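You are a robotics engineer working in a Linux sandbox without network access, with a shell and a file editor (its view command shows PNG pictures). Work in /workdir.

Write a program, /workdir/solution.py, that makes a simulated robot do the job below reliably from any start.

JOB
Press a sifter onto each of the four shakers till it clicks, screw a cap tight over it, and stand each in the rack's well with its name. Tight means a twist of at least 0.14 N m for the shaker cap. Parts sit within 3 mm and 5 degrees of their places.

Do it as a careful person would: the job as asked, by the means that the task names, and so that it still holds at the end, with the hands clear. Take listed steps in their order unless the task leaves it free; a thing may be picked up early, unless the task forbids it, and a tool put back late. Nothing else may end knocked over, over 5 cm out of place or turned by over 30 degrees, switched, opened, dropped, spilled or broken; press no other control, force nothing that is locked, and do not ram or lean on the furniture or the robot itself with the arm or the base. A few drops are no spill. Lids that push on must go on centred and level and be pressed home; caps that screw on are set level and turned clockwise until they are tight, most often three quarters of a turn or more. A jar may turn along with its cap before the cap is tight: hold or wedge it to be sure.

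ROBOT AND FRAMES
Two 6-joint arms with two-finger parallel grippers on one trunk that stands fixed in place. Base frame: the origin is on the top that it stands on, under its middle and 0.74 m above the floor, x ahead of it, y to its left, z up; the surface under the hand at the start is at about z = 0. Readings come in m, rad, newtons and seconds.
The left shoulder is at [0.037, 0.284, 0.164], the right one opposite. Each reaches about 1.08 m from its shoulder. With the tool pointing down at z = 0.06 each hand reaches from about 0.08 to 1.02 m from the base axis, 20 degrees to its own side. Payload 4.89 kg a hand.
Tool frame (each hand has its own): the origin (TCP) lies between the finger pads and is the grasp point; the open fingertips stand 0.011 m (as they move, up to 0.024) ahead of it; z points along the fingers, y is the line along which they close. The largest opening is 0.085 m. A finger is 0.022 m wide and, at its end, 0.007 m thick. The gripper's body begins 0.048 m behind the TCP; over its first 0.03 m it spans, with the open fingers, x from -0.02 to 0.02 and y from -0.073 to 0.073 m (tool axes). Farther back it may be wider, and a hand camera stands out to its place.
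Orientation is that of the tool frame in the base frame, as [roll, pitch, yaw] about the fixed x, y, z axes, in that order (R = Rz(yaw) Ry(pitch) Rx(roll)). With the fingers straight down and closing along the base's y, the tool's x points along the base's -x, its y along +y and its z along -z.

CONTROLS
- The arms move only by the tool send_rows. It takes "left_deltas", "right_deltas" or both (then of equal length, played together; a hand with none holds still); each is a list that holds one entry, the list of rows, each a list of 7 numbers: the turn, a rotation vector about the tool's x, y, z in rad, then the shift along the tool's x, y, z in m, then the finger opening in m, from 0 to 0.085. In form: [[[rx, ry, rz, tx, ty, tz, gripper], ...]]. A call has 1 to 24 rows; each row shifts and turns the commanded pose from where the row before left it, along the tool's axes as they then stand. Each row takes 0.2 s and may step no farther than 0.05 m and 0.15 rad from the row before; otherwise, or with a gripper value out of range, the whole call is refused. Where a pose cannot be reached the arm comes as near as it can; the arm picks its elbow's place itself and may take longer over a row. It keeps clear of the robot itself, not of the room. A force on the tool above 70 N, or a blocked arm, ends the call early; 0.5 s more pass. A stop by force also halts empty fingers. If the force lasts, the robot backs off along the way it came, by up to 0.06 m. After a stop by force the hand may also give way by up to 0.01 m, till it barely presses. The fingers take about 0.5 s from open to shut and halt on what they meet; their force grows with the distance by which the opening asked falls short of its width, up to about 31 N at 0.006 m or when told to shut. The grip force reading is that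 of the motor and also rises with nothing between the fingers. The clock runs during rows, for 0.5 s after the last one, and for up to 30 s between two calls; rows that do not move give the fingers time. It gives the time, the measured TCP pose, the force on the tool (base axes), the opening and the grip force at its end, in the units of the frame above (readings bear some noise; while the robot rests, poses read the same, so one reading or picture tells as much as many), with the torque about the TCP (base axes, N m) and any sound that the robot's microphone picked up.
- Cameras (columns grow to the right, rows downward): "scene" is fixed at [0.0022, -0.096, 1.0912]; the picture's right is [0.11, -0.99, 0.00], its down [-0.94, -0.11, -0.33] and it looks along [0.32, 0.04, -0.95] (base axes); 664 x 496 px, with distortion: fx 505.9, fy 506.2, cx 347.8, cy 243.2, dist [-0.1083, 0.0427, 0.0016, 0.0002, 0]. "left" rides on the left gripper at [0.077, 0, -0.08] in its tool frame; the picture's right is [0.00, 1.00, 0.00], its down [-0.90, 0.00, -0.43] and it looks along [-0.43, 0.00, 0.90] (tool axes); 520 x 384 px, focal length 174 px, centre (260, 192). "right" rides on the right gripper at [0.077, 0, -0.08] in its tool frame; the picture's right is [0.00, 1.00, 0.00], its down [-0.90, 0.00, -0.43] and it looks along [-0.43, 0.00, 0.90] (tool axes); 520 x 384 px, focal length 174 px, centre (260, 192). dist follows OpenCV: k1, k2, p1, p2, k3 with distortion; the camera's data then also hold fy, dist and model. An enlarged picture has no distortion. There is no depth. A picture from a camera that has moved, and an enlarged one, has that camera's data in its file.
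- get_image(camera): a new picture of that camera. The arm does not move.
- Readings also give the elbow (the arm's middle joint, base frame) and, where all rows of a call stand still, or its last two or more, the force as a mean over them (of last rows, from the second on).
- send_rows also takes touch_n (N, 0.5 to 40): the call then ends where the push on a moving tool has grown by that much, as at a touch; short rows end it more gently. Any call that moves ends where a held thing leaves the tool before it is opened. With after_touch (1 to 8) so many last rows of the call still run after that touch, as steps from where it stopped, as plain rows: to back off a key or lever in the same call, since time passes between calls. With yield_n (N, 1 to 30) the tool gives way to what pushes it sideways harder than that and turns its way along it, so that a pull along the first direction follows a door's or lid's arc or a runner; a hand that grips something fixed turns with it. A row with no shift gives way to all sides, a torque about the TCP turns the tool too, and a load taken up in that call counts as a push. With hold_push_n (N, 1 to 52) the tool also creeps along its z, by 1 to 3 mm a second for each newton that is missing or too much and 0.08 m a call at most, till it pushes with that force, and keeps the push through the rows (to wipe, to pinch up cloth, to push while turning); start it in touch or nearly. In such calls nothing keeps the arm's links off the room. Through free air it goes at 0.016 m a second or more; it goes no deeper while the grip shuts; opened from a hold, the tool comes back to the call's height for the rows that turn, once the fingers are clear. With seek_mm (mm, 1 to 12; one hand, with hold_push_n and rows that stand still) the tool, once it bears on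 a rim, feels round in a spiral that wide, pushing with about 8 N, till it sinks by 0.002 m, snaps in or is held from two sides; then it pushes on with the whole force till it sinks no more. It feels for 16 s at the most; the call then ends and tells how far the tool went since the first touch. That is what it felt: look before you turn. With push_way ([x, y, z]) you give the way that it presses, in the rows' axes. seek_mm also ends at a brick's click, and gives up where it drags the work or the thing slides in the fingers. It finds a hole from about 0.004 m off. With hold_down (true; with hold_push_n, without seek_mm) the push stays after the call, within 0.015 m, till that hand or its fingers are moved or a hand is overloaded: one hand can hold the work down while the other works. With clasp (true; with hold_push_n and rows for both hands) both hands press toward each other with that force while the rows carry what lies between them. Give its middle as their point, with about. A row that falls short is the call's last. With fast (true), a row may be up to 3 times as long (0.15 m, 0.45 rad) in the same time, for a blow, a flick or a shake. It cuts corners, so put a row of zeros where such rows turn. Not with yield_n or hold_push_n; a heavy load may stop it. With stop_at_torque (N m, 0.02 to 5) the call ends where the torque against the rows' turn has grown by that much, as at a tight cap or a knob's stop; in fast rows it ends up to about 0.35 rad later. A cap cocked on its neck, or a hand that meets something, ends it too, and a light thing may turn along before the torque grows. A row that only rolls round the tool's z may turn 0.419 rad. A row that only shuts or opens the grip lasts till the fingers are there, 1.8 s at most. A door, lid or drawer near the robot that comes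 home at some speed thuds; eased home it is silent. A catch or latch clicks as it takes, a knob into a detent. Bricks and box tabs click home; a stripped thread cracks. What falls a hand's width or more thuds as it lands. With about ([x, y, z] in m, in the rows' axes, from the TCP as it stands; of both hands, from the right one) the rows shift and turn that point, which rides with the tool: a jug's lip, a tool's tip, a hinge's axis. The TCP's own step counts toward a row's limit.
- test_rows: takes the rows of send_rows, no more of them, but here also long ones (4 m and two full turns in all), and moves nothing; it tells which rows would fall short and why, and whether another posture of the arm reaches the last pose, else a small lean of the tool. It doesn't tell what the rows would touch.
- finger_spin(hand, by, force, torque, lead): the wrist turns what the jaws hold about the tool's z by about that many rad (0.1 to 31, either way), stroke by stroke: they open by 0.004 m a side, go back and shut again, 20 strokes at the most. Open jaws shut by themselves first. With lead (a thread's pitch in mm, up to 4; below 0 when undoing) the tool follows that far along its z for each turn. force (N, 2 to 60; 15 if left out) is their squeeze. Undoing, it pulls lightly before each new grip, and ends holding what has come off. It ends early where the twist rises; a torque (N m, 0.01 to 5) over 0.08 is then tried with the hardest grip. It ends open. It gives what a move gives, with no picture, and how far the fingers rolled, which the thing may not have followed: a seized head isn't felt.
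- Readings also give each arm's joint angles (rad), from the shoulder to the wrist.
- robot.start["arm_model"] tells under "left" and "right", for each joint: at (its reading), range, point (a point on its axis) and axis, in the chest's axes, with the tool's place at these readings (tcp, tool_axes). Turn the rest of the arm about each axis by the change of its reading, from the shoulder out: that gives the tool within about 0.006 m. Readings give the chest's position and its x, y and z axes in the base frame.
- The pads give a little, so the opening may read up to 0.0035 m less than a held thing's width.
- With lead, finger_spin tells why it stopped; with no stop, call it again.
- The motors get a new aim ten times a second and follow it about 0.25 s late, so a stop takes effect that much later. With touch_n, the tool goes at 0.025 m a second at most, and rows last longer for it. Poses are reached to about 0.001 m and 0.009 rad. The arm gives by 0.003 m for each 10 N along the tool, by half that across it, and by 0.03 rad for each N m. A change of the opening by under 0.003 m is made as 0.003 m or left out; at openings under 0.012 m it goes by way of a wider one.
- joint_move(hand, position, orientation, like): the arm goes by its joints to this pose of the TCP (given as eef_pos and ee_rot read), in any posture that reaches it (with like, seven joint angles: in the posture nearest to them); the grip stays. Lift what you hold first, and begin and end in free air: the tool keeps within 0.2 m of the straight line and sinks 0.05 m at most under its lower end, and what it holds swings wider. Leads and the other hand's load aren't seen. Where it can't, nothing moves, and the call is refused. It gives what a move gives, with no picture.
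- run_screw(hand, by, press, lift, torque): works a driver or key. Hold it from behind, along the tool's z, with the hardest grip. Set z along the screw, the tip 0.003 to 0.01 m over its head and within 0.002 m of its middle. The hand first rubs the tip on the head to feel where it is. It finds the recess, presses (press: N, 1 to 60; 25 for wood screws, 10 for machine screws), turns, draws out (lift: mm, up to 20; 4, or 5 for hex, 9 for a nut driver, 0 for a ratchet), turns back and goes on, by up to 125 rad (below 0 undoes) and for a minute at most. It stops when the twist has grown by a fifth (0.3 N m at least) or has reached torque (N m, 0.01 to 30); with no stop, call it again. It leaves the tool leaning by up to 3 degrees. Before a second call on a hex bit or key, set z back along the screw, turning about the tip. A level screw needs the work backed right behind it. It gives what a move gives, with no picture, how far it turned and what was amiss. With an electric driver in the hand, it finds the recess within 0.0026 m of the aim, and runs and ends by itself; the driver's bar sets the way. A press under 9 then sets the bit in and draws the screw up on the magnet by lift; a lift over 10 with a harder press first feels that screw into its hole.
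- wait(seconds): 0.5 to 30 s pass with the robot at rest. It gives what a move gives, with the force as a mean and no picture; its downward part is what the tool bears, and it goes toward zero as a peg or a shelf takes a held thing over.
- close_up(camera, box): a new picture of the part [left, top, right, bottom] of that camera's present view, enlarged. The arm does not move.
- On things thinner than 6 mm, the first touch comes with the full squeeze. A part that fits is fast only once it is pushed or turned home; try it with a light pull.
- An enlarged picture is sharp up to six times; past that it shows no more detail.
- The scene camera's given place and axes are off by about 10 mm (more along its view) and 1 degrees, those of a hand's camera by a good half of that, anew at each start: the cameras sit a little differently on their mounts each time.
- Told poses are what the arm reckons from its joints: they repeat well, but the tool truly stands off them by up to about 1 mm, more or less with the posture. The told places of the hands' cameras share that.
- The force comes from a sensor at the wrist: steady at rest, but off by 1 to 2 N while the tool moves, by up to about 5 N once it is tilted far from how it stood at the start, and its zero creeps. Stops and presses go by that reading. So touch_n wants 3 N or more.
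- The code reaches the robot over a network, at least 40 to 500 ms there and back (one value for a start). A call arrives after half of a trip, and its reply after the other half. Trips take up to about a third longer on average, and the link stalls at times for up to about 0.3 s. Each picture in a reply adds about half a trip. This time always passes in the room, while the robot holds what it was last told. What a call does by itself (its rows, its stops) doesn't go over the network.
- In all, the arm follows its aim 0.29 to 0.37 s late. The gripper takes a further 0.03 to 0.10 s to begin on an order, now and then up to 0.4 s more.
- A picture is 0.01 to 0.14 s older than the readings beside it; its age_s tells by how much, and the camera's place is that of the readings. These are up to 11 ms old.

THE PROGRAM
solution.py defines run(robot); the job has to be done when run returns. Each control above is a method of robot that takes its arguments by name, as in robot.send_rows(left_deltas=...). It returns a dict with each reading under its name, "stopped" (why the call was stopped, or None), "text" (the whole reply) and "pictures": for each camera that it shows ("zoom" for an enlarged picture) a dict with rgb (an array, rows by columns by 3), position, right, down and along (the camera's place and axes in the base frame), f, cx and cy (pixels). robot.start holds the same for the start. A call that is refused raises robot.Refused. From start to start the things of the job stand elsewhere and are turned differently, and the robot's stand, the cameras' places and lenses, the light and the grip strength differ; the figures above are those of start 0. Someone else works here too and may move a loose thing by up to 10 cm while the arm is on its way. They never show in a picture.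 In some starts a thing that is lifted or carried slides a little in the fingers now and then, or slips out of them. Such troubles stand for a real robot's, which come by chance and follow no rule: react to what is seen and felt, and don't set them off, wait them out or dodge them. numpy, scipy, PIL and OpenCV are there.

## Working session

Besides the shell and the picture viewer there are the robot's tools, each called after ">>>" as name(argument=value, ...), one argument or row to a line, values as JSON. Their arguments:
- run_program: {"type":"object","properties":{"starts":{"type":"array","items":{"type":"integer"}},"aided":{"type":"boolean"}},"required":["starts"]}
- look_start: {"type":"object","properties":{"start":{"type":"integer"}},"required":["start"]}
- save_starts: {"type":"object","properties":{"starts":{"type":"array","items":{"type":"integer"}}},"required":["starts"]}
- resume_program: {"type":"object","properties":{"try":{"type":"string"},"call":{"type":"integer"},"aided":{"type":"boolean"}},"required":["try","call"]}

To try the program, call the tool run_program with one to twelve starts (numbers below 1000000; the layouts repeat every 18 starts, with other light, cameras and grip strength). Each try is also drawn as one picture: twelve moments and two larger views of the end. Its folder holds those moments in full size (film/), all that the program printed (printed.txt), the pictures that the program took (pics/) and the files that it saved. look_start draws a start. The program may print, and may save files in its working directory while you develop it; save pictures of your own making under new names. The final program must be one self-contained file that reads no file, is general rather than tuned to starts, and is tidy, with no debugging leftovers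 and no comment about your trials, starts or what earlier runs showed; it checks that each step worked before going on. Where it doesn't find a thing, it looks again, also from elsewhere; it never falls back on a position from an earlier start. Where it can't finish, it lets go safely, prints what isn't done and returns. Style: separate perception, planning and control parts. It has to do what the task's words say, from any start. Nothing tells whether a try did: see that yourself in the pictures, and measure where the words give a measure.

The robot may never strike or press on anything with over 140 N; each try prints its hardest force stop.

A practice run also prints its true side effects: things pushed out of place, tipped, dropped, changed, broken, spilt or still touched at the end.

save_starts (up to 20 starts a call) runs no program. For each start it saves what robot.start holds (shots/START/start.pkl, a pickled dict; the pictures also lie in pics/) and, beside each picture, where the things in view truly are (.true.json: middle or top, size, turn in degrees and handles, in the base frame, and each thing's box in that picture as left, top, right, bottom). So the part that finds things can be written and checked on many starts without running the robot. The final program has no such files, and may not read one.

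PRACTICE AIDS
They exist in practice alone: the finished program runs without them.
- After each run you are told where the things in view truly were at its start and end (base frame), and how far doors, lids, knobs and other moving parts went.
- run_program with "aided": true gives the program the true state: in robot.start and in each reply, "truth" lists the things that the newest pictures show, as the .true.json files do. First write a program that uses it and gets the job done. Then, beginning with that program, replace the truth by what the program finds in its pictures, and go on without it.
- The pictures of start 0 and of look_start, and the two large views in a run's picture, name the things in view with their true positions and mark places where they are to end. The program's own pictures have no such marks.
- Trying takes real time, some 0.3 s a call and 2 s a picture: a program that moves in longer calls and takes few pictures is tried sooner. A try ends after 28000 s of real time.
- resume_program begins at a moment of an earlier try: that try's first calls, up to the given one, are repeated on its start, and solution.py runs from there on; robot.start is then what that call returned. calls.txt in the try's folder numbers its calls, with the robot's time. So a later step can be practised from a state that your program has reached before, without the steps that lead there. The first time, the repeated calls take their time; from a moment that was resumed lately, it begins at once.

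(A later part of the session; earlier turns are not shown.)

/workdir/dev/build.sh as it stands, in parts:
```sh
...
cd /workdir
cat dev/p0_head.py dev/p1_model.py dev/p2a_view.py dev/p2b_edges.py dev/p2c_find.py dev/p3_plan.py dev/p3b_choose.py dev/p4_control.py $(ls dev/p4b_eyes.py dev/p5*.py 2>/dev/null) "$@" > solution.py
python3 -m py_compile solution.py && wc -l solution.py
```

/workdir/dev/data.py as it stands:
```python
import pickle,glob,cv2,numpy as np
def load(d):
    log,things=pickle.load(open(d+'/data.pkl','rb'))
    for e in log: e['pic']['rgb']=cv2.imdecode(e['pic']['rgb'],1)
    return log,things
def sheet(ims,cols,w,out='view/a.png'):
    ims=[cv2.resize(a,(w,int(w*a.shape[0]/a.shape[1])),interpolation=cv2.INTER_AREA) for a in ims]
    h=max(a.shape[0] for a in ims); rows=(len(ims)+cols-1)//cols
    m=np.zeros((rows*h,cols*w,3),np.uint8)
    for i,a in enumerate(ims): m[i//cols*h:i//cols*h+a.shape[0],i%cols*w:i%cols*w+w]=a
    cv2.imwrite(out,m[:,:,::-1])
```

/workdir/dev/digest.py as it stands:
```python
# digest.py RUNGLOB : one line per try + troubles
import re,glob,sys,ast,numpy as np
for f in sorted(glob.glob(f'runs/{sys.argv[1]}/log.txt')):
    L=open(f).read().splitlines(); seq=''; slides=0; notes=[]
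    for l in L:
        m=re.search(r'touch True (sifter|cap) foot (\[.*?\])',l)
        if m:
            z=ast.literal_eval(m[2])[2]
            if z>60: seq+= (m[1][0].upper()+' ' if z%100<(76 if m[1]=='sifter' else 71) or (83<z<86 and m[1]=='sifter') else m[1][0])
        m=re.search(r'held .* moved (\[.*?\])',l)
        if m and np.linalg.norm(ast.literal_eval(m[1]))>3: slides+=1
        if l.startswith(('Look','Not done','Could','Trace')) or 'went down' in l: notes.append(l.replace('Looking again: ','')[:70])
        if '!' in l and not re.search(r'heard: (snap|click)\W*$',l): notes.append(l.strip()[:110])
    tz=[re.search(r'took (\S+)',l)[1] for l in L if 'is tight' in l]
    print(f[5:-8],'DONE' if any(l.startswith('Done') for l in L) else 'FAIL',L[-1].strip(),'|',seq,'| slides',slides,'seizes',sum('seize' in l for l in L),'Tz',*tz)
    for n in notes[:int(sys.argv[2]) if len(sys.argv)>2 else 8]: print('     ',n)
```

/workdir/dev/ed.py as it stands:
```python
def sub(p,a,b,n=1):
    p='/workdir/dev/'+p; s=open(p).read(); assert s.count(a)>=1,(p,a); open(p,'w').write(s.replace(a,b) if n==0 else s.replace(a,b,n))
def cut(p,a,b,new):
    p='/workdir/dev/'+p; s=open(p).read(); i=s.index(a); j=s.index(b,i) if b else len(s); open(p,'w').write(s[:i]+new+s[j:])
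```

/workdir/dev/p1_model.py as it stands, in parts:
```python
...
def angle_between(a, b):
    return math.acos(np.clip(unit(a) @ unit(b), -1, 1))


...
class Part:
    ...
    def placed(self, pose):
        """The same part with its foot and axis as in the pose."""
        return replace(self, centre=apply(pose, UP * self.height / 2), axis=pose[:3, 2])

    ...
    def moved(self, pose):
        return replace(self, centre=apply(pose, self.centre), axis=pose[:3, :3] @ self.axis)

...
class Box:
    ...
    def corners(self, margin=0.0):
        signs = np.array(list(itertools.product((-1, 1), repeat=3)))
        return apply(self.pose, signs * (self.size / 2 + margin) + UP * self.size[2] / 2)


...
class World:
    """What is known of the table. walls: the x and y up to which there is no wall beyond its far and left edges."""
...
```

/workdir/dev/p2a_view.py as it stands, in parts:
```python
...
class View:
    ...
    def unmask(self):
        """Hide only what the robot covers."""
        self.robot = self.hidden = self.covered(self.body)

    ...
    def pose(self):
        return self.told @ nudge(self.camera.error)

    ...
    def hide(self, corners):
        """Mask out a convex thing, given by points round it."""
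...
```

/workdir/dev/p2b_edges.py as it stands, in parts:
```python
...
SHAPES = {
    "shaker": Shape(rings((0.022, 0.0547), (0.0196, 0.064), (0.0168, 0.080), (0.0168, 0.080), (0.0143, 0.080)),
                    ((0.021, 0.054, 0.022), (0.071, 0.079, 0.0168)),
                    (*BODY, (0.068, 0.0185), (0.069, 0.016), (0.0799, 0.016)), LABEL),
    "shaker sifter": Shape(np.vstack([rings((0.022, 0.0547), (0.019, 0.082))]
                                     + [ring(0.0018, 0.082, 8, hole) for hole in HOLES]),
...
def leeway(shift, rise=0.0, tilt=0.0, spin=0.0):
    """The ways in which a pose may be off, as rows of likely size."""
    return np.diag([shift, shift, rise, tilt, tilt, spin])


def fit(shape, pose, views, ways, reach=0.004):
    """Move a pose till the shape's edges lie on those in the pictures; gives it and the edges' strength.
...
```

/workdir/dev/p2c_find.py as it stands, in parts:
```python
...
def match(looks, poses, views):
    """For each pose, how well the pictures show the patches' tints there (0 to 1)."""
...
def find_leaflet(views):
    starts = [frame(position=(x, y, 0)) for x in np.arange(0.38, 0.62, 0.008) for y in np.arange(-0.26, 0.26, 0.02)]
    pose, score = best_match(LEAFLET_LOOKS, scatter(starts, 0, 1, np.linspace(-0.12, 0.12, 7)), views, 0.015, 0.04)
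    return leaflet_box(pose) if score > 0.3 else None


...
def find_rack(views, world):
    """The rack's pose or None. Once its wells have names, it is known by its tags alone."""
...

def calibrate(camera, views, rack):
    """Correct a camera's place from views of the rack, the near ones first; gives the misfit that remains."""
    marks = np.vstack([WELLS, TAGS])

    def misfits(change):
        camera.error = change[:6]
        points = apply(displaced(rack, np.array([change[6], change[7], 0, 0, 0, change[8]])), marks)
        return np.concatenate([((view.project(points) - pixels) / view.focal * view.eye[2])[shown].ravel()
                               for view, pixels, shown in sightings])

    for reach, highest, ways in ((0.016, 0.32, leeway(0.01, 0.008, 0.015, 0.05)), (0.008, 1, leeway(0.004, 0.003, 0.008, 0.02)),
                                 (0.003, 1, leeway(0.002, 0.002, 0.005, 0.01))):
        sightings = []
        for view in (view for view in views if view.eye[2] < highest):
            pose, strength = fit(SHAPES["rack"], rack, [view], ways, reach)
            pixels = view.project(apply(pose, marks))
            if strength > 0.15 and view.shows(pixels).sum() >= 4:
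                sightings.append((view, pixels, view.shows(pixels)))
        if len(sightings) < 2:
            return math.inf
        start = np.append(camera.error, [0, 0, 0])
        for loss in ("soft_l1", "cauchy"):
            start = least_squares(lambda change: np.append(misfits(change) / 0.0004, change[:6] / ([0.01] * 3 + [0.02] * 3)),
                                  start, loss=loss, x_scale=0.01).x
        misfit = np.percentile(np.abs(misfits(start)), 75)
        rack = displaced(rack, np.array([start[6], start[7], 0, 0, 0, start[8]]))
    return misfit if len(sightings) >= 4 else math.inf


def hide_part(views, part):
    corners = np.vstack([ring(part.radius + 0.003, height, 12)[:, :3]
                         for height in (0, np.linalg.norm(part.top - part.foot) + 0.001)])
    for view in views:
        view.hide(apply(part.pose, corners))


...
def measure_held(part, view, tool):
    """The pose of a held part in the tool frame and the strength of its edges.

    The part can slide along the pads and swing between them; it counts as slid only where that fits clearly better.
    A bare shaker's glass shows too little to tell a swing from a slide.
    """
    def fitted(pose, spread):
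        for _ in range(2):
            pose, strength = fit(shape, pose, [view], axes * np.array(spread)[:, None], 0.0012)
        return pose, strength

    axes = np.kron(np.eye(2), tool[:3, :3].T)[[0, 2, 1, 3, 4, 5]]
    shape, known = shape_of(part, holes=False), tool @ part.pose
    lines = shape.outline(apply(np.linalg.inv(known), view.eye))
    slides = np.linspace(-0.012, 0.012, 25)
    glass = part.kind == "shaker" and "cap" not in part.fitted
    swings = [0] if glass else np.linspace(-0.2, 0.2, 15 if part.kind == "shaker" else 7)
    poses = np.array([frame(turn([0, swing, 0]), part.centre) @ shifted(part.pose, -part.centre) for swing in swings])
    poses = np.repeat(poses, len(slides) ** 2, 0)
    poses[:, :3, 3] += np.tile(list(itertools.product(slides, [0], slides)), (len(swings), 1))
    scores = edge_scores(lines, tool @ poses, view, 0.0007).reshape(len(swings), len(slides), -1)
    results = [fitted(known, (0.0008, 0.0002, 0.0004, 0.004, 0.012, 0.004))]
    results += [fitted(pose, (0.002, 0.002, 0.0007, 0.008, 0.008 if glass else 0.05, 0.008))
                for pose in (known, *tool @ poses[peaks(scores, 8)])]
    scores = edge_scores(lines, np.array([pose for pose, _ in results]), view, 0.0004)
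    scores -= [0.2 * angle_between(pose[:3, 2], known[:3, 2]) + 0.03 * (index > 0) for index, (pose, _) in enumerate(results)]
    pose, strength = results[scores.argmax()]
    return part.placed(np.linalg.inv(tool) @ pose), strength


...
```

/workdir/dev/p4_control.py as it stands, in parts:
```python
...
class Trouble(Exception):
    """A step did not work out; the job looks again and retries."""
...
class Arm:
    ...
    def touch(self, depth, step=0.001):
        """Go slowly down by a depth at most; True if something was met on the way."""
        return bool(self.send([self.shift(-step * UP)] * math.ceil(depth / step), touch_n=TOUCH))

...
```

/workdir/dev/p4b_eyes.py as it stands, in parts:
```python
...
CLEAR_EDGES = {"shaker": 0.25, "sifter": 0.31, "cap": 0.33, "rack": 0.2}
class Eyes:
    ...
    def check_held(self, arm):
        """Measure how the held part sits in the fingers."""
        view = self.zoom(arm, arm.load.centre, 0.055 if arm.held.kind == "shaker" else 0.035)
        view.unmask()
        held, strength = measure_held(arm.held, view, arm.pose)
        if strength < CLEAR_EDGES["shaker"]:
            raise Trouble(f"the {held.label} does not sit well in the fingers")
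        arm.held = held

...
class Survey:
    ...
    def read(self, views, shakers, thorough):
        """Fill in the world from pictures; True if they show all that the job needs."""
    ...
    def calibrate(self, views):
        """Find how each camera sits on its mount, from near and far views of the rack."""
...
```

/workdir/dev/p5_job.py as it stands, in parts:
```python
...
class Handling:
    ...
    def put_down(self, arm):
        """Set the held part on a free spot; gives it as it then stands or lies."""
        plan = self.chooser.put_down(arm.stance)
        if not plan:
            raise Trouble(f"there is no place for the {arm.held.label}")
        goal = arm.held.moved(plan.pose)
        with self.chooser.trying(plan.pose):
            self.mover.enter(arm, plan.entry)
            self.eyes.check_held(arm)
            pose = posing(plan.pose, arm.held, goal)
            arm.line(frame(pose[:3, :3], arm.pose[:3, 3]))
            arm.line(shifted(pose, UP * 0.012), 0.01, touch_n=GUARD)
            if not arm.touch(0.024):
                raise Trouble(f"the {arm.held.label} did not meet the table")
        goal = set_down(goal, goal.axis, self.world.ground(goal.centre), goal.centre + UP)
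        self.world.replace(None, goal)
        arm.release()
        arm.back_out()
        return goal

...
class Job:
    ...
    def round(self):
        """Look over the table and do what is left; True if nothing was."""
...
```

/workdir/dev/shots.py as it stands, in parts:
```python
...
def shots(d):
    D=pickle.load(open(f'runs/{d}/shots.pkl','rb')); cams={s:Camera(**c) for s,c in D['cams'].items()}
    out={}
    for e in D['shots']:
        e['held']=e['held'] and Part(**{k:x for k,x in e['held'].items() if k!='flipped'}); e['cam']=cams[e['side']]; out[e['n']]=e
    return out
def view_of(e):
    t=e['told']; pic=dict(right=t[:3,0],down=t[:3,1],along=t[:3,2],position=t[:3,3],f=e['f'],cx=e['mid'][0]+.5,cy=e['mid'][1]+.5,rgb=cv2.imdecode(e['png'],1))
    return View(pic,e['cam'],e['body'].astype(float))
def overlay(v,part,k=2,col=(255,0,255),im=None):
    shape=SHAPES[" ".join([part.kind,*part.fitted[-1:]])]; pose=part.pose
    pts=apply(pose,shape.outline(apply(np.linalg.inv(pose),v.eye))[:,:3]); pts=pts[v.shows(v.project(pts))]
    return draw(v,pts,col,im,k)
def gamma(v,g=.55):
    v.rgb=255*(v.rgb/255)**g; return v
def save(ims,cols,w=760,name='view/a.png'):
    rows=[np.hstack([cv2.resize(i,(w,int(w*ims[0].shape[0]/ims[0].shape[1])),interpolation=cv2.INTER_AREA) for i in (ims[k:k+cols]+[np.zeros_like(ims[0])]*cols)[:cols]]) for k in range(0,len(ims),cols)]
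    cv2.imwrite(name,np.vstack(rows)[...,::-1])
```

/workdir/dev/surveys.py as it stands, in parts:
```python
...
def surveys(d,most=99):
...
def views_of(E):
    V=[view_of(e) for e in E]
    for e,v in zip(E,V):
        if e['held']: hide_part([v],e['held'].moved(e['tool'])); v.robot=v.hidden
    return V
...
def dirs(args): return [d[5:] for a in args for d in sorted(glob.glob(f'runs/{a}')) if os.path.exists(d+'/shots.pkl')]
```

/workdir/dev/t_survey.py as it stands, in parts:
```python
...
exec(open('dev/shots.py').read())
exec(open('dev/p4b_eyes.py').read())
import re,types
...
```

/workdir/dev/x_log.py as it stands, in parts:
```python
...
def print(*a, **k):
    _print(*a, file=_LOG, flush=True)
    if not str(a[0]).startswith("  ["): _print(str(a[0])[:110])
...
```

```bash
cd /workdir && grep -n "held pepper" runs/029_start97/log.txt | head -30; grep -n "does not sit" -B3 runs/029_start97/log.txt runs/029_start101/log.txt | cut -c1-200; grep -n "cal " runs/029_start94/log.txt; cat dev/surveys.py | head -40; cat dev/p2a_view.py | sed -n 60,152p
```

```text
110:  [355 t678] held pepper shaker s0.36 at [0.4, -0.3, 27.8] moved [-0.1, -0.3, 12.8] lean [0.4, -0.0] 
115:  [388 t728] held pepper shaker s0.38 at [0.9, -0.0, 27.9] moved [0.5, 0.3, 0.0] lean [0.8, 0.0] 
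120:  [419 t776] held pepper shaker s0.37 at [-0.1, -0.2, 27.7] moved [-1.0, -0.2, -0.2] lean [0.6, -0.0] 
127:  [482 t899] held pepper shaker s0.38 at [-0.2, -0.3, 27.7] moved [-0.1, -0.1, -0.0] lean [0.7, -0.0] 
134:  [544 t1019] held pepper shaker s0.37 at [0.1, -0.3, 27.7] moved [0.3, 0.0, -0.0] lean [0.8, -0.0] 
141:  [605 t1135] held pepper shaker s0.39 at [-0.0, -0.3, 27.6] moved [-0.1, -0.1, -0.1] lean [0.7, -0.1] 
148:  [664 t1250] held pepper shaker s0.38 at [0.1, -0.3, 27.6] moved [0.1, 0.0, -0.0] lean [0.7, -0.1] 
155:  [727 t1372] held pepper shaker s0.41 at [-12.0, -0.4, 15.2] moved [-12.1, -0.1, -12.4] lean [0.7, -0.1] 
240:  [954 t1824] held pepper shaker s0.58 at [-0.3, -0.2, 48.4] moved [-0.2, -0.2, -0.0] lean [0.0, -0.0] 
250:  [973 t1853] held pepper shaker s0.59 at [-0.3, 0.3, 48.5] moved [0.0, 0.5, 0.0] lean [0.3, 0.2] 
runs/029_start97/log.txt-56-  [207 t413] bring [194.8, 44.3, 83.0] left [0.6, -0.4, 0.8] calls 5 tilt 0.0 W [[0.2, 0.9, -0.5], [-0.1, 0.04, -0.02]]
runs/029_start97/log.txt-57-  [208 t416] touch True sifter foot [195.2, 44.5, 78.3] F [-0.1, 0.8, 0.2]
runs/029_start97/log.txt-58-  [215 t423] held sifter s0.23 at [-1.2, 0.5, 20.3] moved [-0.0, 0.1, -0.0] lean [0.3, 0.0] 
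runs/029_start97/log.txt:59:Looking again: the sifter does not sit well in the fingers.
--
runs/029_start101/log.txt-152-  [436 t1028] sees sifter s0.62 [149.7, -60.7, 5.0] shift 0.8 
runs/029_start101/log.txt-153-  [442 t1042] seize left sifter gap 0.0379 gf 28.1 lean 0.01
runs/029_start101/log.txt-154-  [444 t1044] held sifter s0.24 at [-0.3, 0.3, 19.6] moved [-0.2, 0.3, -0.0] lean [0.3, 0.0] 
runs/029_start101/log.txt:155:Looking again: the sifter does not sit well in the fingers.
2:  [53 t88] cal [-0.4, -0.2, 8.1] [-0.24, 0.65, 0.08] misfit 0.3 13
3:  [53 t88] cal [-2.6, 9.2, 2.3] [3.4, -0.03, 0.02] misfit 2.1 13
6:  [101 t171] cal [-0.5, -0.5, 8.0] [-0.3, 0.65, 0.11] misfit 0.3 13
7:  [101 t171] cal [-2.6, -0.3, -20.9] [-0.46, -0.41, -0.12] misfit 0.3 13
# all logged surveys: surveys(d) yields (call, entries, fitted, held)
exec(open('dev/shots.py').read())
import re,types
from multiprocessing import Pool
def surveys(d,most=99):
    S=shots(d); fitted={n:() for n in COLOURS}; lo=0; cur=None; seen=set()
    for l in open(f'runs/{d}/log.txt'):
        if m:=re.match(r'\s+\[(\d+) t\d+\] == round',l): lo=int(m[1])
        if m:=re.match(r'\s+\[\d+ t\d+\] == (start_cap) (\w+)',l): fitted[m[2]]=('sifter',); cur=m[2]
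        if cur and re.match(r'\s+\[\d+ t\d+\] screw 5',l): fitted[cur]=('sifter','cap'); cur=None
        if (m:=re.match(r'\s+\[(\d+) t\d+\] survey',l)) and int(m[1]) not in seen:
            seen.add(int(m[1]))
            if len(seen)>most: return
            E=[e for n,e in S.items() if lo<n<=int(m[1]) and e['tool'][2,3]>.2]
            if len(E)>=16: yield int(m[1]),E,dict(fitted)
def views_of(E):
    V=[view_of(e) for e in E]
    for e,v in zip(E,V):
        if e['held']: hide_part([v],e['held'].moved(e['tool'])); v.robot=v.hidden
    return V
def world_of(V):
    W=World(wells=tuple(COLOURS)); lf=find_leaflet(V); W.leaflet=[lf]
    for v in V: v.hide(lf.corners(.005))
    W.rack=Box(fit(SHAPES["rack"],find_rack(V,W),V,leeway(0.005,spin=0.03),0.01)[0],RACK)
    W.near,W.far,W.right,W.left=find_table(V); W.boards=find_boards(V); return W
def dirs(args): return [d[5:] for a in args for d in sorted(glob.glob(f'runs/{a}')) if os.path.exists(d+'/shots.pkl')]
    """One picture of a hand camera. Its masks have one cell for 4 by 4 pixels."""

    def __init__(self, picture, camera, body):
        self.camera = camera
        self.told = frame(np.column_stack([picture[key] for key in ("right", "down", "along")]), picture["position"])
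        self.focal, self.middle = picture["f"], np.array([picture["cx"], picture["cy"]]) - 0.5
        self.rgb = picture["rgb"].astype(np.float32)
        self.size = np.array(self.rgb.shape[1::-1])
        self.cells = np.stack(np.meshgrid(*(np.arange(1.5, size, 4) for size in self.size)), -1)
        self.body = body
        self.unmask()

    def unmask(self):
        """Hide only what the robot covers."""
        self.robot = self.hidden = self.covered(self.body)

    @property
    def pose(self):
        return self.told @ nudge(self.camera.error)

    @property
    def eye(self):
        return self.pose[:3, 3]

    def tone(self):
        """Tones with the colour cast and the shadows taken out; the fourth channel marks small holes in white."""
        rgb = cv2.GaussianBlur(self.rgb, (0, 0), 0.8)
        tone = tone_of(rgb) - self.camera.wood
        sunlit_wood = (rgb[..., 0] > 250) & (rgb[..., 2] < rgb[..., 1] - 30)
        tone[sunlit_wood] = tone[sunlit_wood] * [1, 0, 0]
        coarse = sample(tone, self.cells)
        light, known = np.zeros_like(coarse), np.zeros_like(coarse)
        for tint in ("wood", "board"):
            ground = (likeness(coarse, tint, 1.8) > 0.5) & ~self.robot
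            light[ground], known[ground] = coarse[ground] - TINTS[tint][0], 1
        blur = 0.025 * self.focal / self.eye[2] / 4
        light, known = (ndimage.gaussian_filter(layer, (blur, blur, 0)) for layer in (light, known))
        tone -= cv2.resize(light / (known + 0.04), tuple(self.size))
        width = 2 * round(0.0045 * self.focal / self.eye[2]) + 1
        sharp = tone_of(self.rgb)[..., 0]
        closed = cv2.morphologyEx(sharp, cv2.MORPH_CLOSE, cv2.getStructuringElement(cv2.MORPH_ELLIPSE, (width, width)))
        pits = np.clip((closed - sharp - 0.08) / 0.15, 0, 1) * likeness(cv2.blur(tone, (width, width)), "white", 1.2)
        return np.dstack([tone, np.clip(cv2.blur(pits, (width, width)) * 12, 0, 1)]).astype(np.float32)

    def project(self, points):
        pose = self.pose
        local = (points - pose[:3, 3]) @ pose[:3, :3]
        return self.focal * local[..., :2] / np.maximum(local[..., 2:], 1e-3) + self.middle

    def rays(self, pixels):
        flat = (pixels - self.middle) / self.focal
        return unit(np.concatenate([flat, np.ones_like(flat[..., :1])], -1)) @ self.pose[:3, :3].T

    def at_height(self, pixels, height):
        rays = self.rays(pixels)
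        return self.eye + rays * (height - self.eye[2]) / np.minimum(rays[..., 2:], -1e-3)

    def covered(self, spheres):
        offset = spheres[:, :3] - self.eye
        distance = np.linalg.norm(offset, axis=1)
        apart = distance > spheres[:, 3] + 0.004
        edge = np.sqrt(1 - (spheres[apart, 3] / distance[apart]) ** 2)
        return (self.rays(self.cells) @ unit(offset[apart]).T > edge).any(-1)

    def hide(self, corners):
        """Mask out a convex thing, given by points round it."""
        pose = self.pose
        corners = np.linspace(corners[:, None], corners[None], 9).reshape(-1, 3)
        corners = corners[(corners - pose[:3, 3]) @ pose[:3, 2] > 0.02]
        if len(corners) > 2:
            hull = cv2.convexHull(np.rint((self.project(corners) - 1.5) / 4).astype(np.int32))
            self.hidden = cv2.fillConvexPoly(self.hidden.astype(np.uint8), hull, 1) > 0

    def shows(self, pixels):
        inside = np.all((pixels > 1) & (pixels < self.size - 2), -1)
        cells = (np.clip(pixels, 0, self.size - 1) // 4).astype(int)
        return inside & ~self.hidden[cells[..., 1], cells[..., 0]]


def wood_tone(views):
    """The commonest warm tone on the table."""
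    tones = []
    for view in views:
        ground = view.at_height(view.cells, 0)
        middle = (np.abs(ground[..., 0] - 0.25) < 0.25) & (np.abs(ground[..., 1]) < 0.5) & ~view.robot
        tones.append(tone_of(sample(view.rgb, view.cells))[middle])
    tones = np.vstack(tones)
    warmth = tones[:, 1] - tones[:, 2]
    wood = np.median(tones[warmth > np.median(warmth)], 0)
    for _ in range(3):
        wood = np.median(tones[likeness(tones - wood, "wood") > 0.3], 0)
    return wood
```

```bash
cd /workdir && python3 - <<'E'
import re,glob,numpy as np
rows=[]
for f in sorted(glob.glob('runs/02[6-9]_*/log.txt')):
    capped=set(); cur=None
    for l in open(f):
        if m:=re.match(r'\s+\[\d+ t\d+\] == (start_cap) (\w+)',l): cur=m[2]
        if cur and re.match(r'\s+\[\d+ t\d+\] screw 5',l): capped.add(cur); cur=None
        if m:=re.match(r'\s+\[(\d+) t\d+\] held (\w+)( shaker)? s([\d.]+) at (\[.*?\]) moved (\[.*?\])',l):
            kind=m[2] if not m[3] else ('capped' if m[2] in capped else 'bare')
            rows.append((f[5:17],int(m[1]),kind,float(m[4]),np.linalg.norm(eval(m[6])),m[6]))
for kind in ('sifter','cap','bare','capped'):
    r=[x for x in rows if x[2]==kind]; s=np.array([x[3] for x in r]); mv=np.array([x[4] for x in r])
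    print(kind,len(r),'strength pct',np.percentile(s,[0,1,5,25,50]).round(2),'moved>3:',sorted(np.round(mv[mv>3],1).tolist()))
print([x for x in rows if x[3]<.28])
E
```

```text
sifter 581 strength pct [0.23 0.27 0.31 0.38 0.42] moved>3: [3.1, 3.3, 3.5, 3.5, 3.6, 3.8, 3.9, 5.2, 12.0, 12.4]
cap 501 strength pct [0.25 0.39 0.51 0.58 0.61] moved>3: [3.1, 3.2, 3.7, 4.2, 4.3, 4.9, 6.1, 7.3]
bare 178 strength pct [0.34 0.35 0.36 0.39 0.43] moved>3: [3.6, 3.9, 4.2, 4.2, 4.5, 4.7, 5.4, 5.8, 6.7, 7.1, 7.5, 7.6, 12.8, 13.2, 14.8, 15.2, 17.3]
capped 405 strength pct [0.5  0.51 0.54 0.59 0.62] moved>3: []
[('027_start71/', 293, 'sifter', 0.27, np.float64(0.7280109889280517), '[-0.7, -0.2, -0.0]'), ('027_start71/', 413, 'sifter', 0.27, np.float64(0.31622776601683794), '[-0.1, -0.3, 0.0]'), ('027_start74/', 444, 'cap', 0.25, np.float64(0.6082762530298219), '[-0.6, -0.0, -0.1]'), ('027_start79/', 533, 'sifter', 0.26, np.float64(0.6324555320336759), '[-0.6, -0.2, -0.0]'), ('028_start87/', 410, 'sifter', 0.27, np.float64(0.4), '[0.4, -0.0, 0.0]'), ('028_start89/', 413, 'sifter', 0.26, np.float64(0.14142135623730953), '[-0.1, -0.1, 0.0]'), ('028_start93/', 403, 'sifter', 0.26, np.float64(0.5099019513592785), '[0.5, -0.1, 0.0]'), ('029_start101', 444, 'sifter', 0.24, np.float64(0.36055512754639896), '[-0.2, 0.3, -0.0]'), ('029_start96/', 522, 'cap', 0.25, np.float64(1.6031219541881399), '[-1.6, -0.1, -0.0]'), ('029_start97/', 215, 'sifter', 0.23, np.float64(0.1), '[-0.0, 0.1, -0.0]')]
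```

```bash
cd /workdir && grep -n "held" runs/02[6-9]_*/log.txt | python3 -c "
import sys,re,numpy as np
for l in sys.stdin:
    m=re.search(r'moved (\[.*?\])',l)
    if m and np.linalg.norm(eval(m[1]))>5: print(l[5:170].rstrip())
"
```

```text
026_start60/log.txt:145:  [507 t1091] held cayenne shaker s0.48 at [8.4, 0.4, -1.9] moved [-4.8, 0.4, -3.2] lean [49.6, 0.1]
026_start61/log.txt:152:  [464 t966] held garlic shaker s0.43 at [-11.8, 0.1, 5.0] moved [-11.7, 0.1, -9.7] lean [-0.0, 0.0]
026_start68/log.txt:144:  [412 t847] held pepper shaker s0.59 at [12.1, -0.1, -0.1] moved [11.7, -0.1, -9.0] lean [-54.3, -0.0]
027_start71/log.txt:50:  [163 t370] held salt shaker s0.49 at [-0.8, 0.2, 19.9] moved [-0.6, 0.2, 5.4] lean [-0.5, 0.0]
027_start74/log.txt:159:  [447 t910] held cap s0.52 at [3.1, -0.3, 10.5] moved [0.9, -0.3, -7.2] lean [-31.9, 0.1]
027_start78/log.txt:21:  [94 t185] held cap s0.63 at [-0.1, -0.1, 7.2] moved [-0.0, -0.3, -6.1] lean [0.9, 0.0]
027_start79/log.txt:169:  [502 t1099] held garlic shaker s0.43 at [0.6, -0.6, 22.2] moved [0.5, -0.6, 7.5] lean [-0.1, -0.2]
028_start82/log.txt:160:  [475 t1062] held sifter s0.35 at [-0.5, 0.1, 14.4] moved [0.1, -0.0, -5.2] lean [-0.7, -0.0]
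028_start86/log.txt:18:  [96 t184] held sifter s0.33 at [-1.1, -0.2, 30.8] moved [-1.0, 0.1, 12.0] lean [5.9, -0.0]
028_start86/log.txt:20:  [100 t188] held sifter s0.36 at [-0.3, -0.6, 18.3] moved [0.8, -0.4, -12.4] lean [-1.0, -0.0]
028_start91/log.txt:52:  [170 t354] held salt shaker s0.42 at [-3.3, 0.5, 23.8] moved [-2.7, 0.5, 6.5] lean [13.3, 0.2]
029_start95/log.txt:59:  [211 t409] held garlic shaker s0.41 at [-0.5, 0.4, 21.3] moved [-0.8, 0.4, 6.6] lean [-0.1, 0.2]
029_start96/log.txt:142:  [448 t936] held cayenne shaker s0.48 at [-5.8, -0.0, 21.3] moved [-6.2, -0.0, 11.7] lean [49.5, 0.1]
029_start97/log.txt:110:  [355 t678] held pepper shaker s0.36 at [0.4, -0.3, 27.8] moved [-0.1, -0.3, 12.8] lean [0.4, -0.0]
029_start97/log.txt:155:  [727 t1372] held pepper shaker s0.41 at [-12.0, -0.4, 15.2] moved [-12.1, -0.1, -12.4] lean [0.7, -0.1]
029_start98/log.txt:139:  [388 t784] held garlic shaker s0.37 at [2.2, 0.3, 8.0] moved [2.8, 0.3, -7.1] lean [0.4, 0.2]
```

```bash
cd /workdir && cat > dev/t_held.py <<'E'
exec(open('dev/shots.py').read())
cases=[('026_start60',507),('026_start61',464),('026_start68',412),('027_start71',163),('027_start74',447),('027_start78',94),('027_start79',502),('028_start82',475),('028_start86',96),('028_start91',170),('029_start95',211),('029_start96',448),('029_start97',355),('029_start98',388)]
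ims=[]
for d,n in cases:
    if not os.path.exists(f'runs/{d}/shots.pkl'): print(d,'none'); continue
    e=shots(d)[n]; v=view_of(e); v.unmask()
    h,s=measure_held(e['held'],v,e['tool'])
    print(d,n,h.label,round(s,2),((h.centre-e['held'].centre)*1000).round(1))
    ims.append(overlay(gamma(v),h.moved(e['tool']),1))
save(ims,4,400)
E
python3 - <<'E'
exec(open('/workdir/dev/ed.py').read())
sub('p2c_find.py','''    scores -= [0.2 * angle_between(pose[:3, 2], known[:3, 2]) + 0.03 * (index > 0) for index, (pose, _) in enumerate(results)]
''','''    for index, (pose, _) in enumerate(results):
        slide = np.linalg.norm(part.placed(pose).centre - part.moved(tool).centre)
        scores[index] -= 0.2 * angle_between(pose[:3, 2], known[:3, 2]) + 8 * max(slide - 0.008, 0) + 0.03 * (index > 0)
''')
E
cat dev/lab.py | head -20; python3 dev/t_held.py
```

```text
import sys,glob,pickle,os,time
os.chdir('/workdir')
for f in ['p0_head','p1_model','p2a_view','p2b_edges','p2c_find','p3_plan']:
    if os.path.exists(f'dev/{f}.py'): exec(compile(open(f'dev/{f}.py').read(),f,'exec'))
exec(open('dev/exp_common.py').read().split('def show')[0])
from data import load,sheet
KIN={s:Kinematics(s,MODEL[s],np.array([0,0,0.164])) for s in SIDES}
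DIRS=sorted(glob.glob('runs/01[0-2]_*'),key=lambda d:int(d.split('start')[1]))
def dirof(n): return glob.glob(f'runs/01[0-2]_start{n}')[0]
def tpart(t):
    kind={'sifter':'sifter','shaker cap':'cap'}.get(t['name'],'shaker')
    return Part(kind,np.array(t['centre'],float),UP.copy(),t['name'].split()[0] if kind=='shaker' else '')
def draw(view,pts,col=(255,0,255),im=None,k=1):
    im=cv2.resize(view.rgb.astype(np.uint8),None,fx=k,fy=k,interpolation=cv2.INTER_CUBIC) if im is None else im
    for u in view.project(np.reshape(pts,(-1,3))):
        if np.abs(u).max()<3000: cv2.circle(im,tuple(int(round((c*k+(k-1)/2)*16)) for c in u),12,col,-1,cv2.LINE_AA,4)
    return im
def body(e):
    out=[]
    for s in SIDES:
026_start60 507 cayenne shaker 0.48 [-4.8  0.4 -3.2]
026_start61 464 garlic shaker 0.39 [ 0.3  0.  -0.1]
026_start68 412 pepper shaker 0.55 [ 7.4  0.  -5.3]
027_start71 163 salt shaker 0.49 [-0.6  0.2  5.4]
027_start74 447 cap 0.52 [ 0.9 -0.3 -7.2]
027_start78 94 cap 0.63 [-0.  -0.3 -6.1]
027_start79 502 garlic shaker 0.43 [ 0.5 -0.6  7.5]
028_start82 475 sifter 0.35 [ 0.1 -0.  -5.2]
028_start86 96 sifter 0.3 [-0.  -0.1 -0. ]
028_start91 170 salt shaker 0.42 [-2.7  0.5  6.5]
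029_start95 211 garlic shaker 0.41 [-0.8  0.4  6.6]
029_start96 448 cayenne shaker 0.51 [-0.4  0.2  0. ]
029_start97 355 pepper shaker 0.34 [ 0.2 -0.1 -0. ]
029_start98 388 garlic shaker 0.37 [ 2.8  0.3 -7.1]
```

View /workdir/view/a.png

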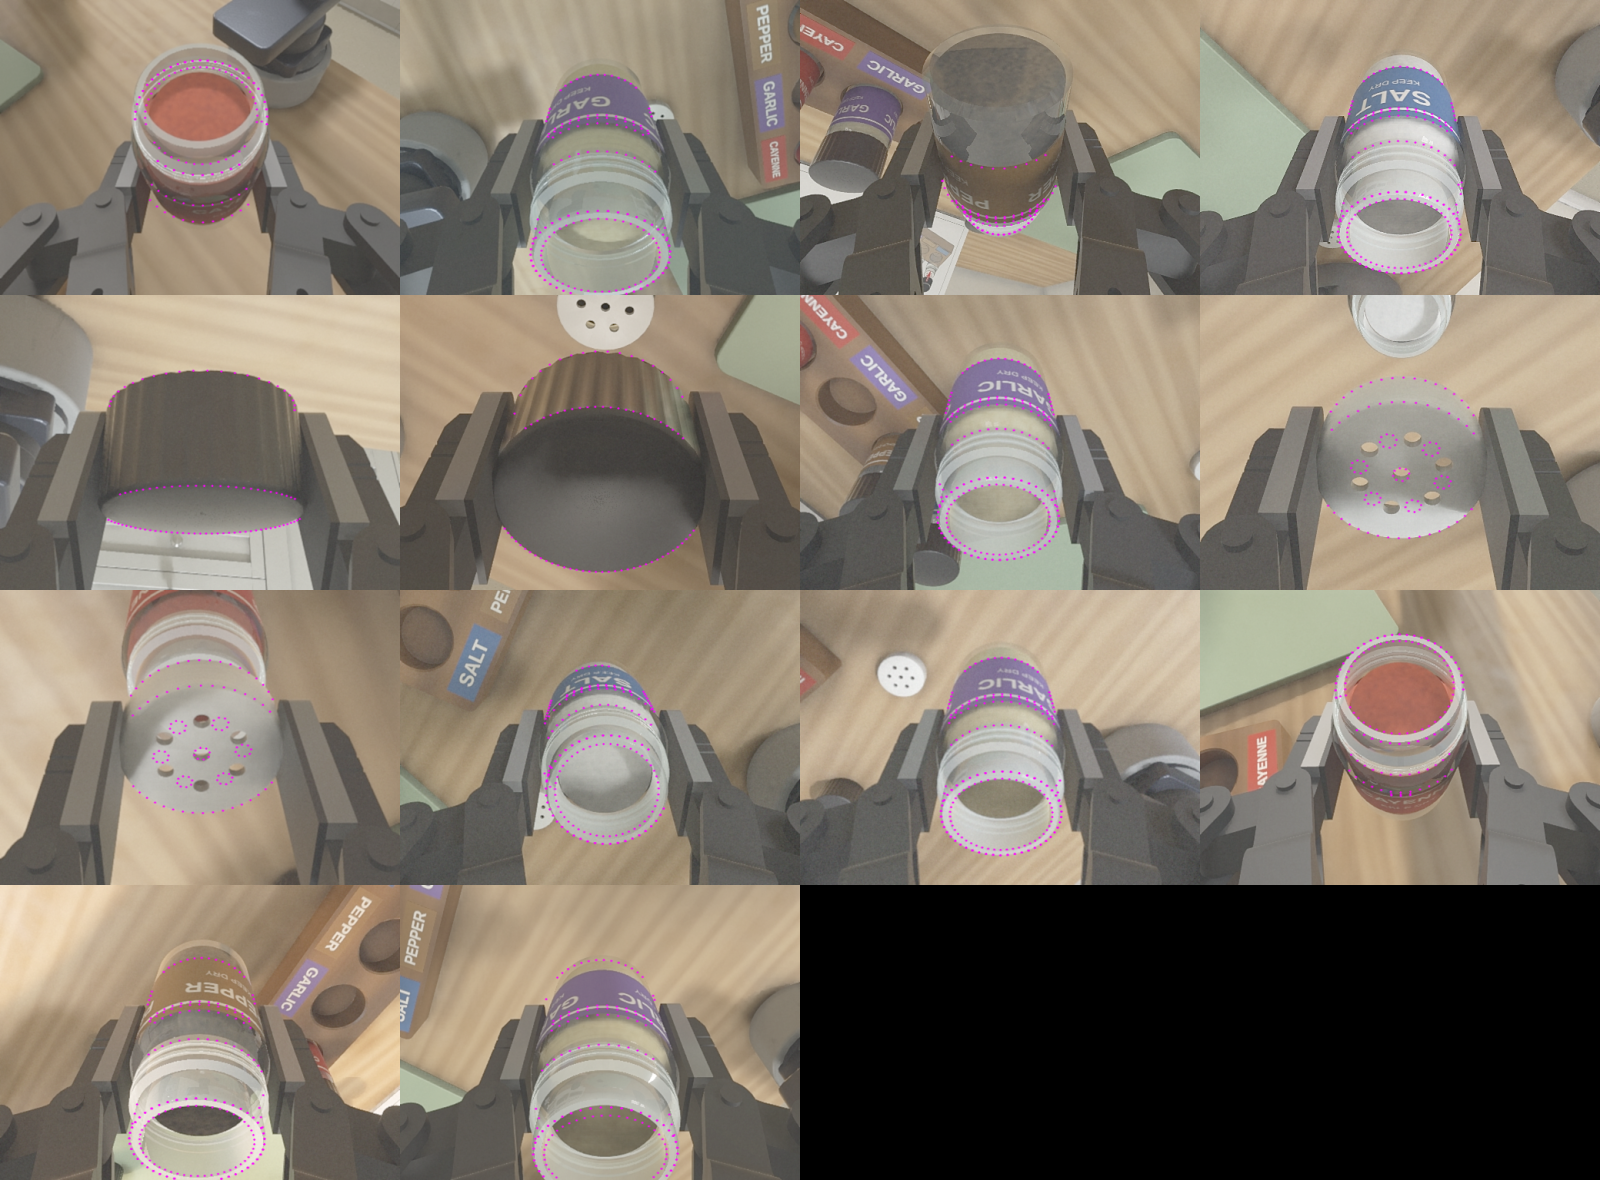

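```bash
cd /workdir && python3 - <<'E'
exec(open('/workdir/dev/ed.py').read())
sub('p5_job.py','if not arm.touch(0.024):','if not arm.touch(0.034):')
sub('p4b_eyes.py','''        if strength < CLEAR_EDGES["shaker"]:
            raise Trouble(f"the {held.label} does not sit well in the fingers")
''','''        if strength < (0.15 if np.linalg.norm(held.centre - arm.held.centre) < 0.001 else 0.24):
            raise Trouble(f"the {held.label} does not sit well in the fingers")
''')
E
cat > dev/t_cal2.py <<'E'
exec(open('dev/surveys.py').read())
import copy
def one(d):
    S=shots(d); n=[int(m[1]) for l in open(f'runs/{d}/log.txt') if (m:=re.match(r'\s+\[(\d+) t\d+\] cal ',l))][0]
    E=[e for k,e in S.items() if k<=n]; cams={e['side']:e['cam'] for e in E}; final={s:c.error.copy() for s,c in cams.items()}
    for c in cams.values(): c.error=np.zeros(6)
    far=[e for e in E if e['tool'][2,3]>.25]; near=[e for e in E if e['tool'][2,3]<=.25]
    V=views_of(far); N=views_of(near); W=World(); lf=find_leaflet(V); W.leaflet=[lf]
    for v in V: v.hide(lf.corners(.005))
    p=find_rack(V,W)
    if p is None: return d+' no rack'
    rack=fit(SHAPES["rack"],p,V,leeway(0.005,spin=0.03),0.01)[0]; out=d+f' {len(V)} {len(N)}'
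    for s,c in cams.items():
        out+=f' | {s[0]} {final[s][2]*1000:.0f}:'
        for z in (0,-.015,.015):
            c.error=np.array([0,0,z,0,0,0.]); m=calibrate(c,[v for v in N+V if v.camera is c],rack)
            out+=f' {m*1000:.1f}/{np.linalg.norm((c.error-final[s])[:3])*1000:.1f}'
    return out
with Pool(6) as P:
    for r in P.imap(one,dirs(sys.argv[1:])): print(r,flush=True)
E
nproc; time python3 dev/t_cal2.py '029*' '028_start8[2-7]'
```

```text
2
029_start100 16 10 | l -6: 0.3/0.0 0.3/0.0 1.8/24.9 | r 22: 0.4/0.0 1.4/35.8 0.2/2.0
029_start101 16 10 | l -4: 0.2/0.0 0.2/0.0 0.2/0.0 | r -3: 0.2/0.0 0.2/0.0 0.2/0.0
029_start102 16 10 | l 4: 0.3/0.0 0.3/0.0 0.3/0.0 | r -9: 0.3/0.0 0.3/0.0 1.3/9.7
029_start103 16 9 | l -5: 0.3/0.0 0.3/0.0 0.3/0.1 | r -0: 0.3/0.0 0.3/0.0 0.3/0.0
029_start104 16 10 | l 2: 0.3/0.0 0.6/26.8 0.3/0.0 | r 5: 0.2/0.0 1.1/18.5 0.2/0.0
029_start105 16 10 | l -8: 0.2/0.0 0.2/0.0 0.8/97.9 | r -16: 0.3/0.0 0.3/0.0 2.0/30.3
029_start94 16 10 | l 8: 0.3/0.3 0.9/39.4 0.3/0.3 | r -21: 2.1/25.0 0.3/0.4 1.6/33.9
029_start95 16 10 | l 5: 0.3/0.0 0.3/0.5 0.3/0.0 | r 0: 0.2/0.0 0.2/0.0 0.2/0.0
029_start96 16 10 | l -0: 0.2/0.0 0.2/0.0 0.2/0.0 | r 6: 0.3/0.0 0.3/0.1 0.3/0.1
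029_start97 16 10 | l 10: 0.3/0.0 2.1/25.0 0.3/0.0 | r 4: 0.2/0.0 0.2/0.0 0.2/0.0
029_start98 16 10 | l -9: 0.2/0.0 0.2/0.0 2.5/27.6 | r 3: 0.2/0.0 0.2/0.0 0.2/0.0
029_start99 16 10 | l 1: 0.3/0.0 0.3/0.0 0.3/0.0 | r -2: 0.2/0.0 0.2/0.1 0.2/0.0
028_start82 16 10 | l -17: 0.3/0.0 0.3/0.0 1.0/87.8 | r -7: 0.2/0.0 0.2/0.0 2.3/21.0
028_start83 16 10 | l 0: 0.2/0.0 0.3/0.0 0.2/0.0 | r 5: 0.2/0.0 0.2/0.1 0.2/0.0
028_start84 16 10 | l 7: 0.3/0.0 1.4/8.7 0.3/0.0 | r 10: 0.3/0.0 1.1/24.7 0.3/0.0
028_start85 16 10 | l 9: 0.3/0.0 1.8/24.4 0.3/0.0 | r -8: 0.3/0.0 0.3/0.0 2.4/49.8
028_start86 16 10 | l 1: 0.2/0.0 2.2/23.5 0.2/0.0 | r -18: 0.2/0.0 0.2/0.1 1.5/39.2
028_start87 16 10 | l -2: 0.2/0.0 0.2/0.0 0.2/0.0 | r 3: 0.3/0.0 0.3/0.0 0.3/0.0
real	1m28.516s
user	2m51.526s
sys	0m2.660s
```

```bash
cd /workdir && python3 - <<'E'
exec(open('/workdir/dev/ed.py').read())
sub('p2c_find.py','''def calibrate(camera, views, rack):
    """Correct a camera's place from views of the rack, the near ones first; gives the misfit that remains."""
''','''def adjust(camera, views, rack):
    """Improve a camera's place from views of the rack, the near ones first; gives the misfit that remains."""
''')
sub('p2c_find.py','''def hide_part(views, part):''','''def calibrate(camera, views, rack):
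    """Find how a camera sits on its mount, from several first guesses along its view; gives the least misfit."""
    results = []
    for along in (0.0, -0.015, 0.015):
        camera.error = np.array([0, 0, along, 0, 0, 0])
        results.append((adjust(camera, views, rack), camera.error))
    misfit, camera.error = min(results, key=lambda result: result[0])
    return misfit


def hide_part(views, part):''')
E
grep -n "" runs/029_start102/printed.txt | head -30; ls runs/029_start102 runs/029_start102/film; python3 dev/digest.py '029_start102' 60 | cut -c1-220
```

```text
1:The salt shaker's cap is tight: it took 0.20 N m or more.
2:The cayenne shaker's cap is tight: it took 0.20 N m or more.
3:The garlic shaker's cap is tight: it took 0.20 N m or more.
4:The pepper shaker's cap is tight: it took 0.20 N m or more.
5:Done: all four shakers have their sifters, are capped tight and stand in their wells.
runs/029_start102:
calls.txt
film
film.png
log.txt
moves.txt
pics
printed.txt
shots.pkl
solution.py

runs/029_start102/film:
00_0s.png
01_38s.png
02_80s.png
03_143s.png
04_209s.png
05_304s.png
06_380s.png
07_524s.png
08_737s.png
09_908s.png
10_1063s.png
11_1182s.png
029_start102 DONE [513 t1182] end pics 103 cpu 124 | S C S C S C ssS C  | slides 0 seizes 21 Tz 0.20 0.20 0.20 0.20
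```

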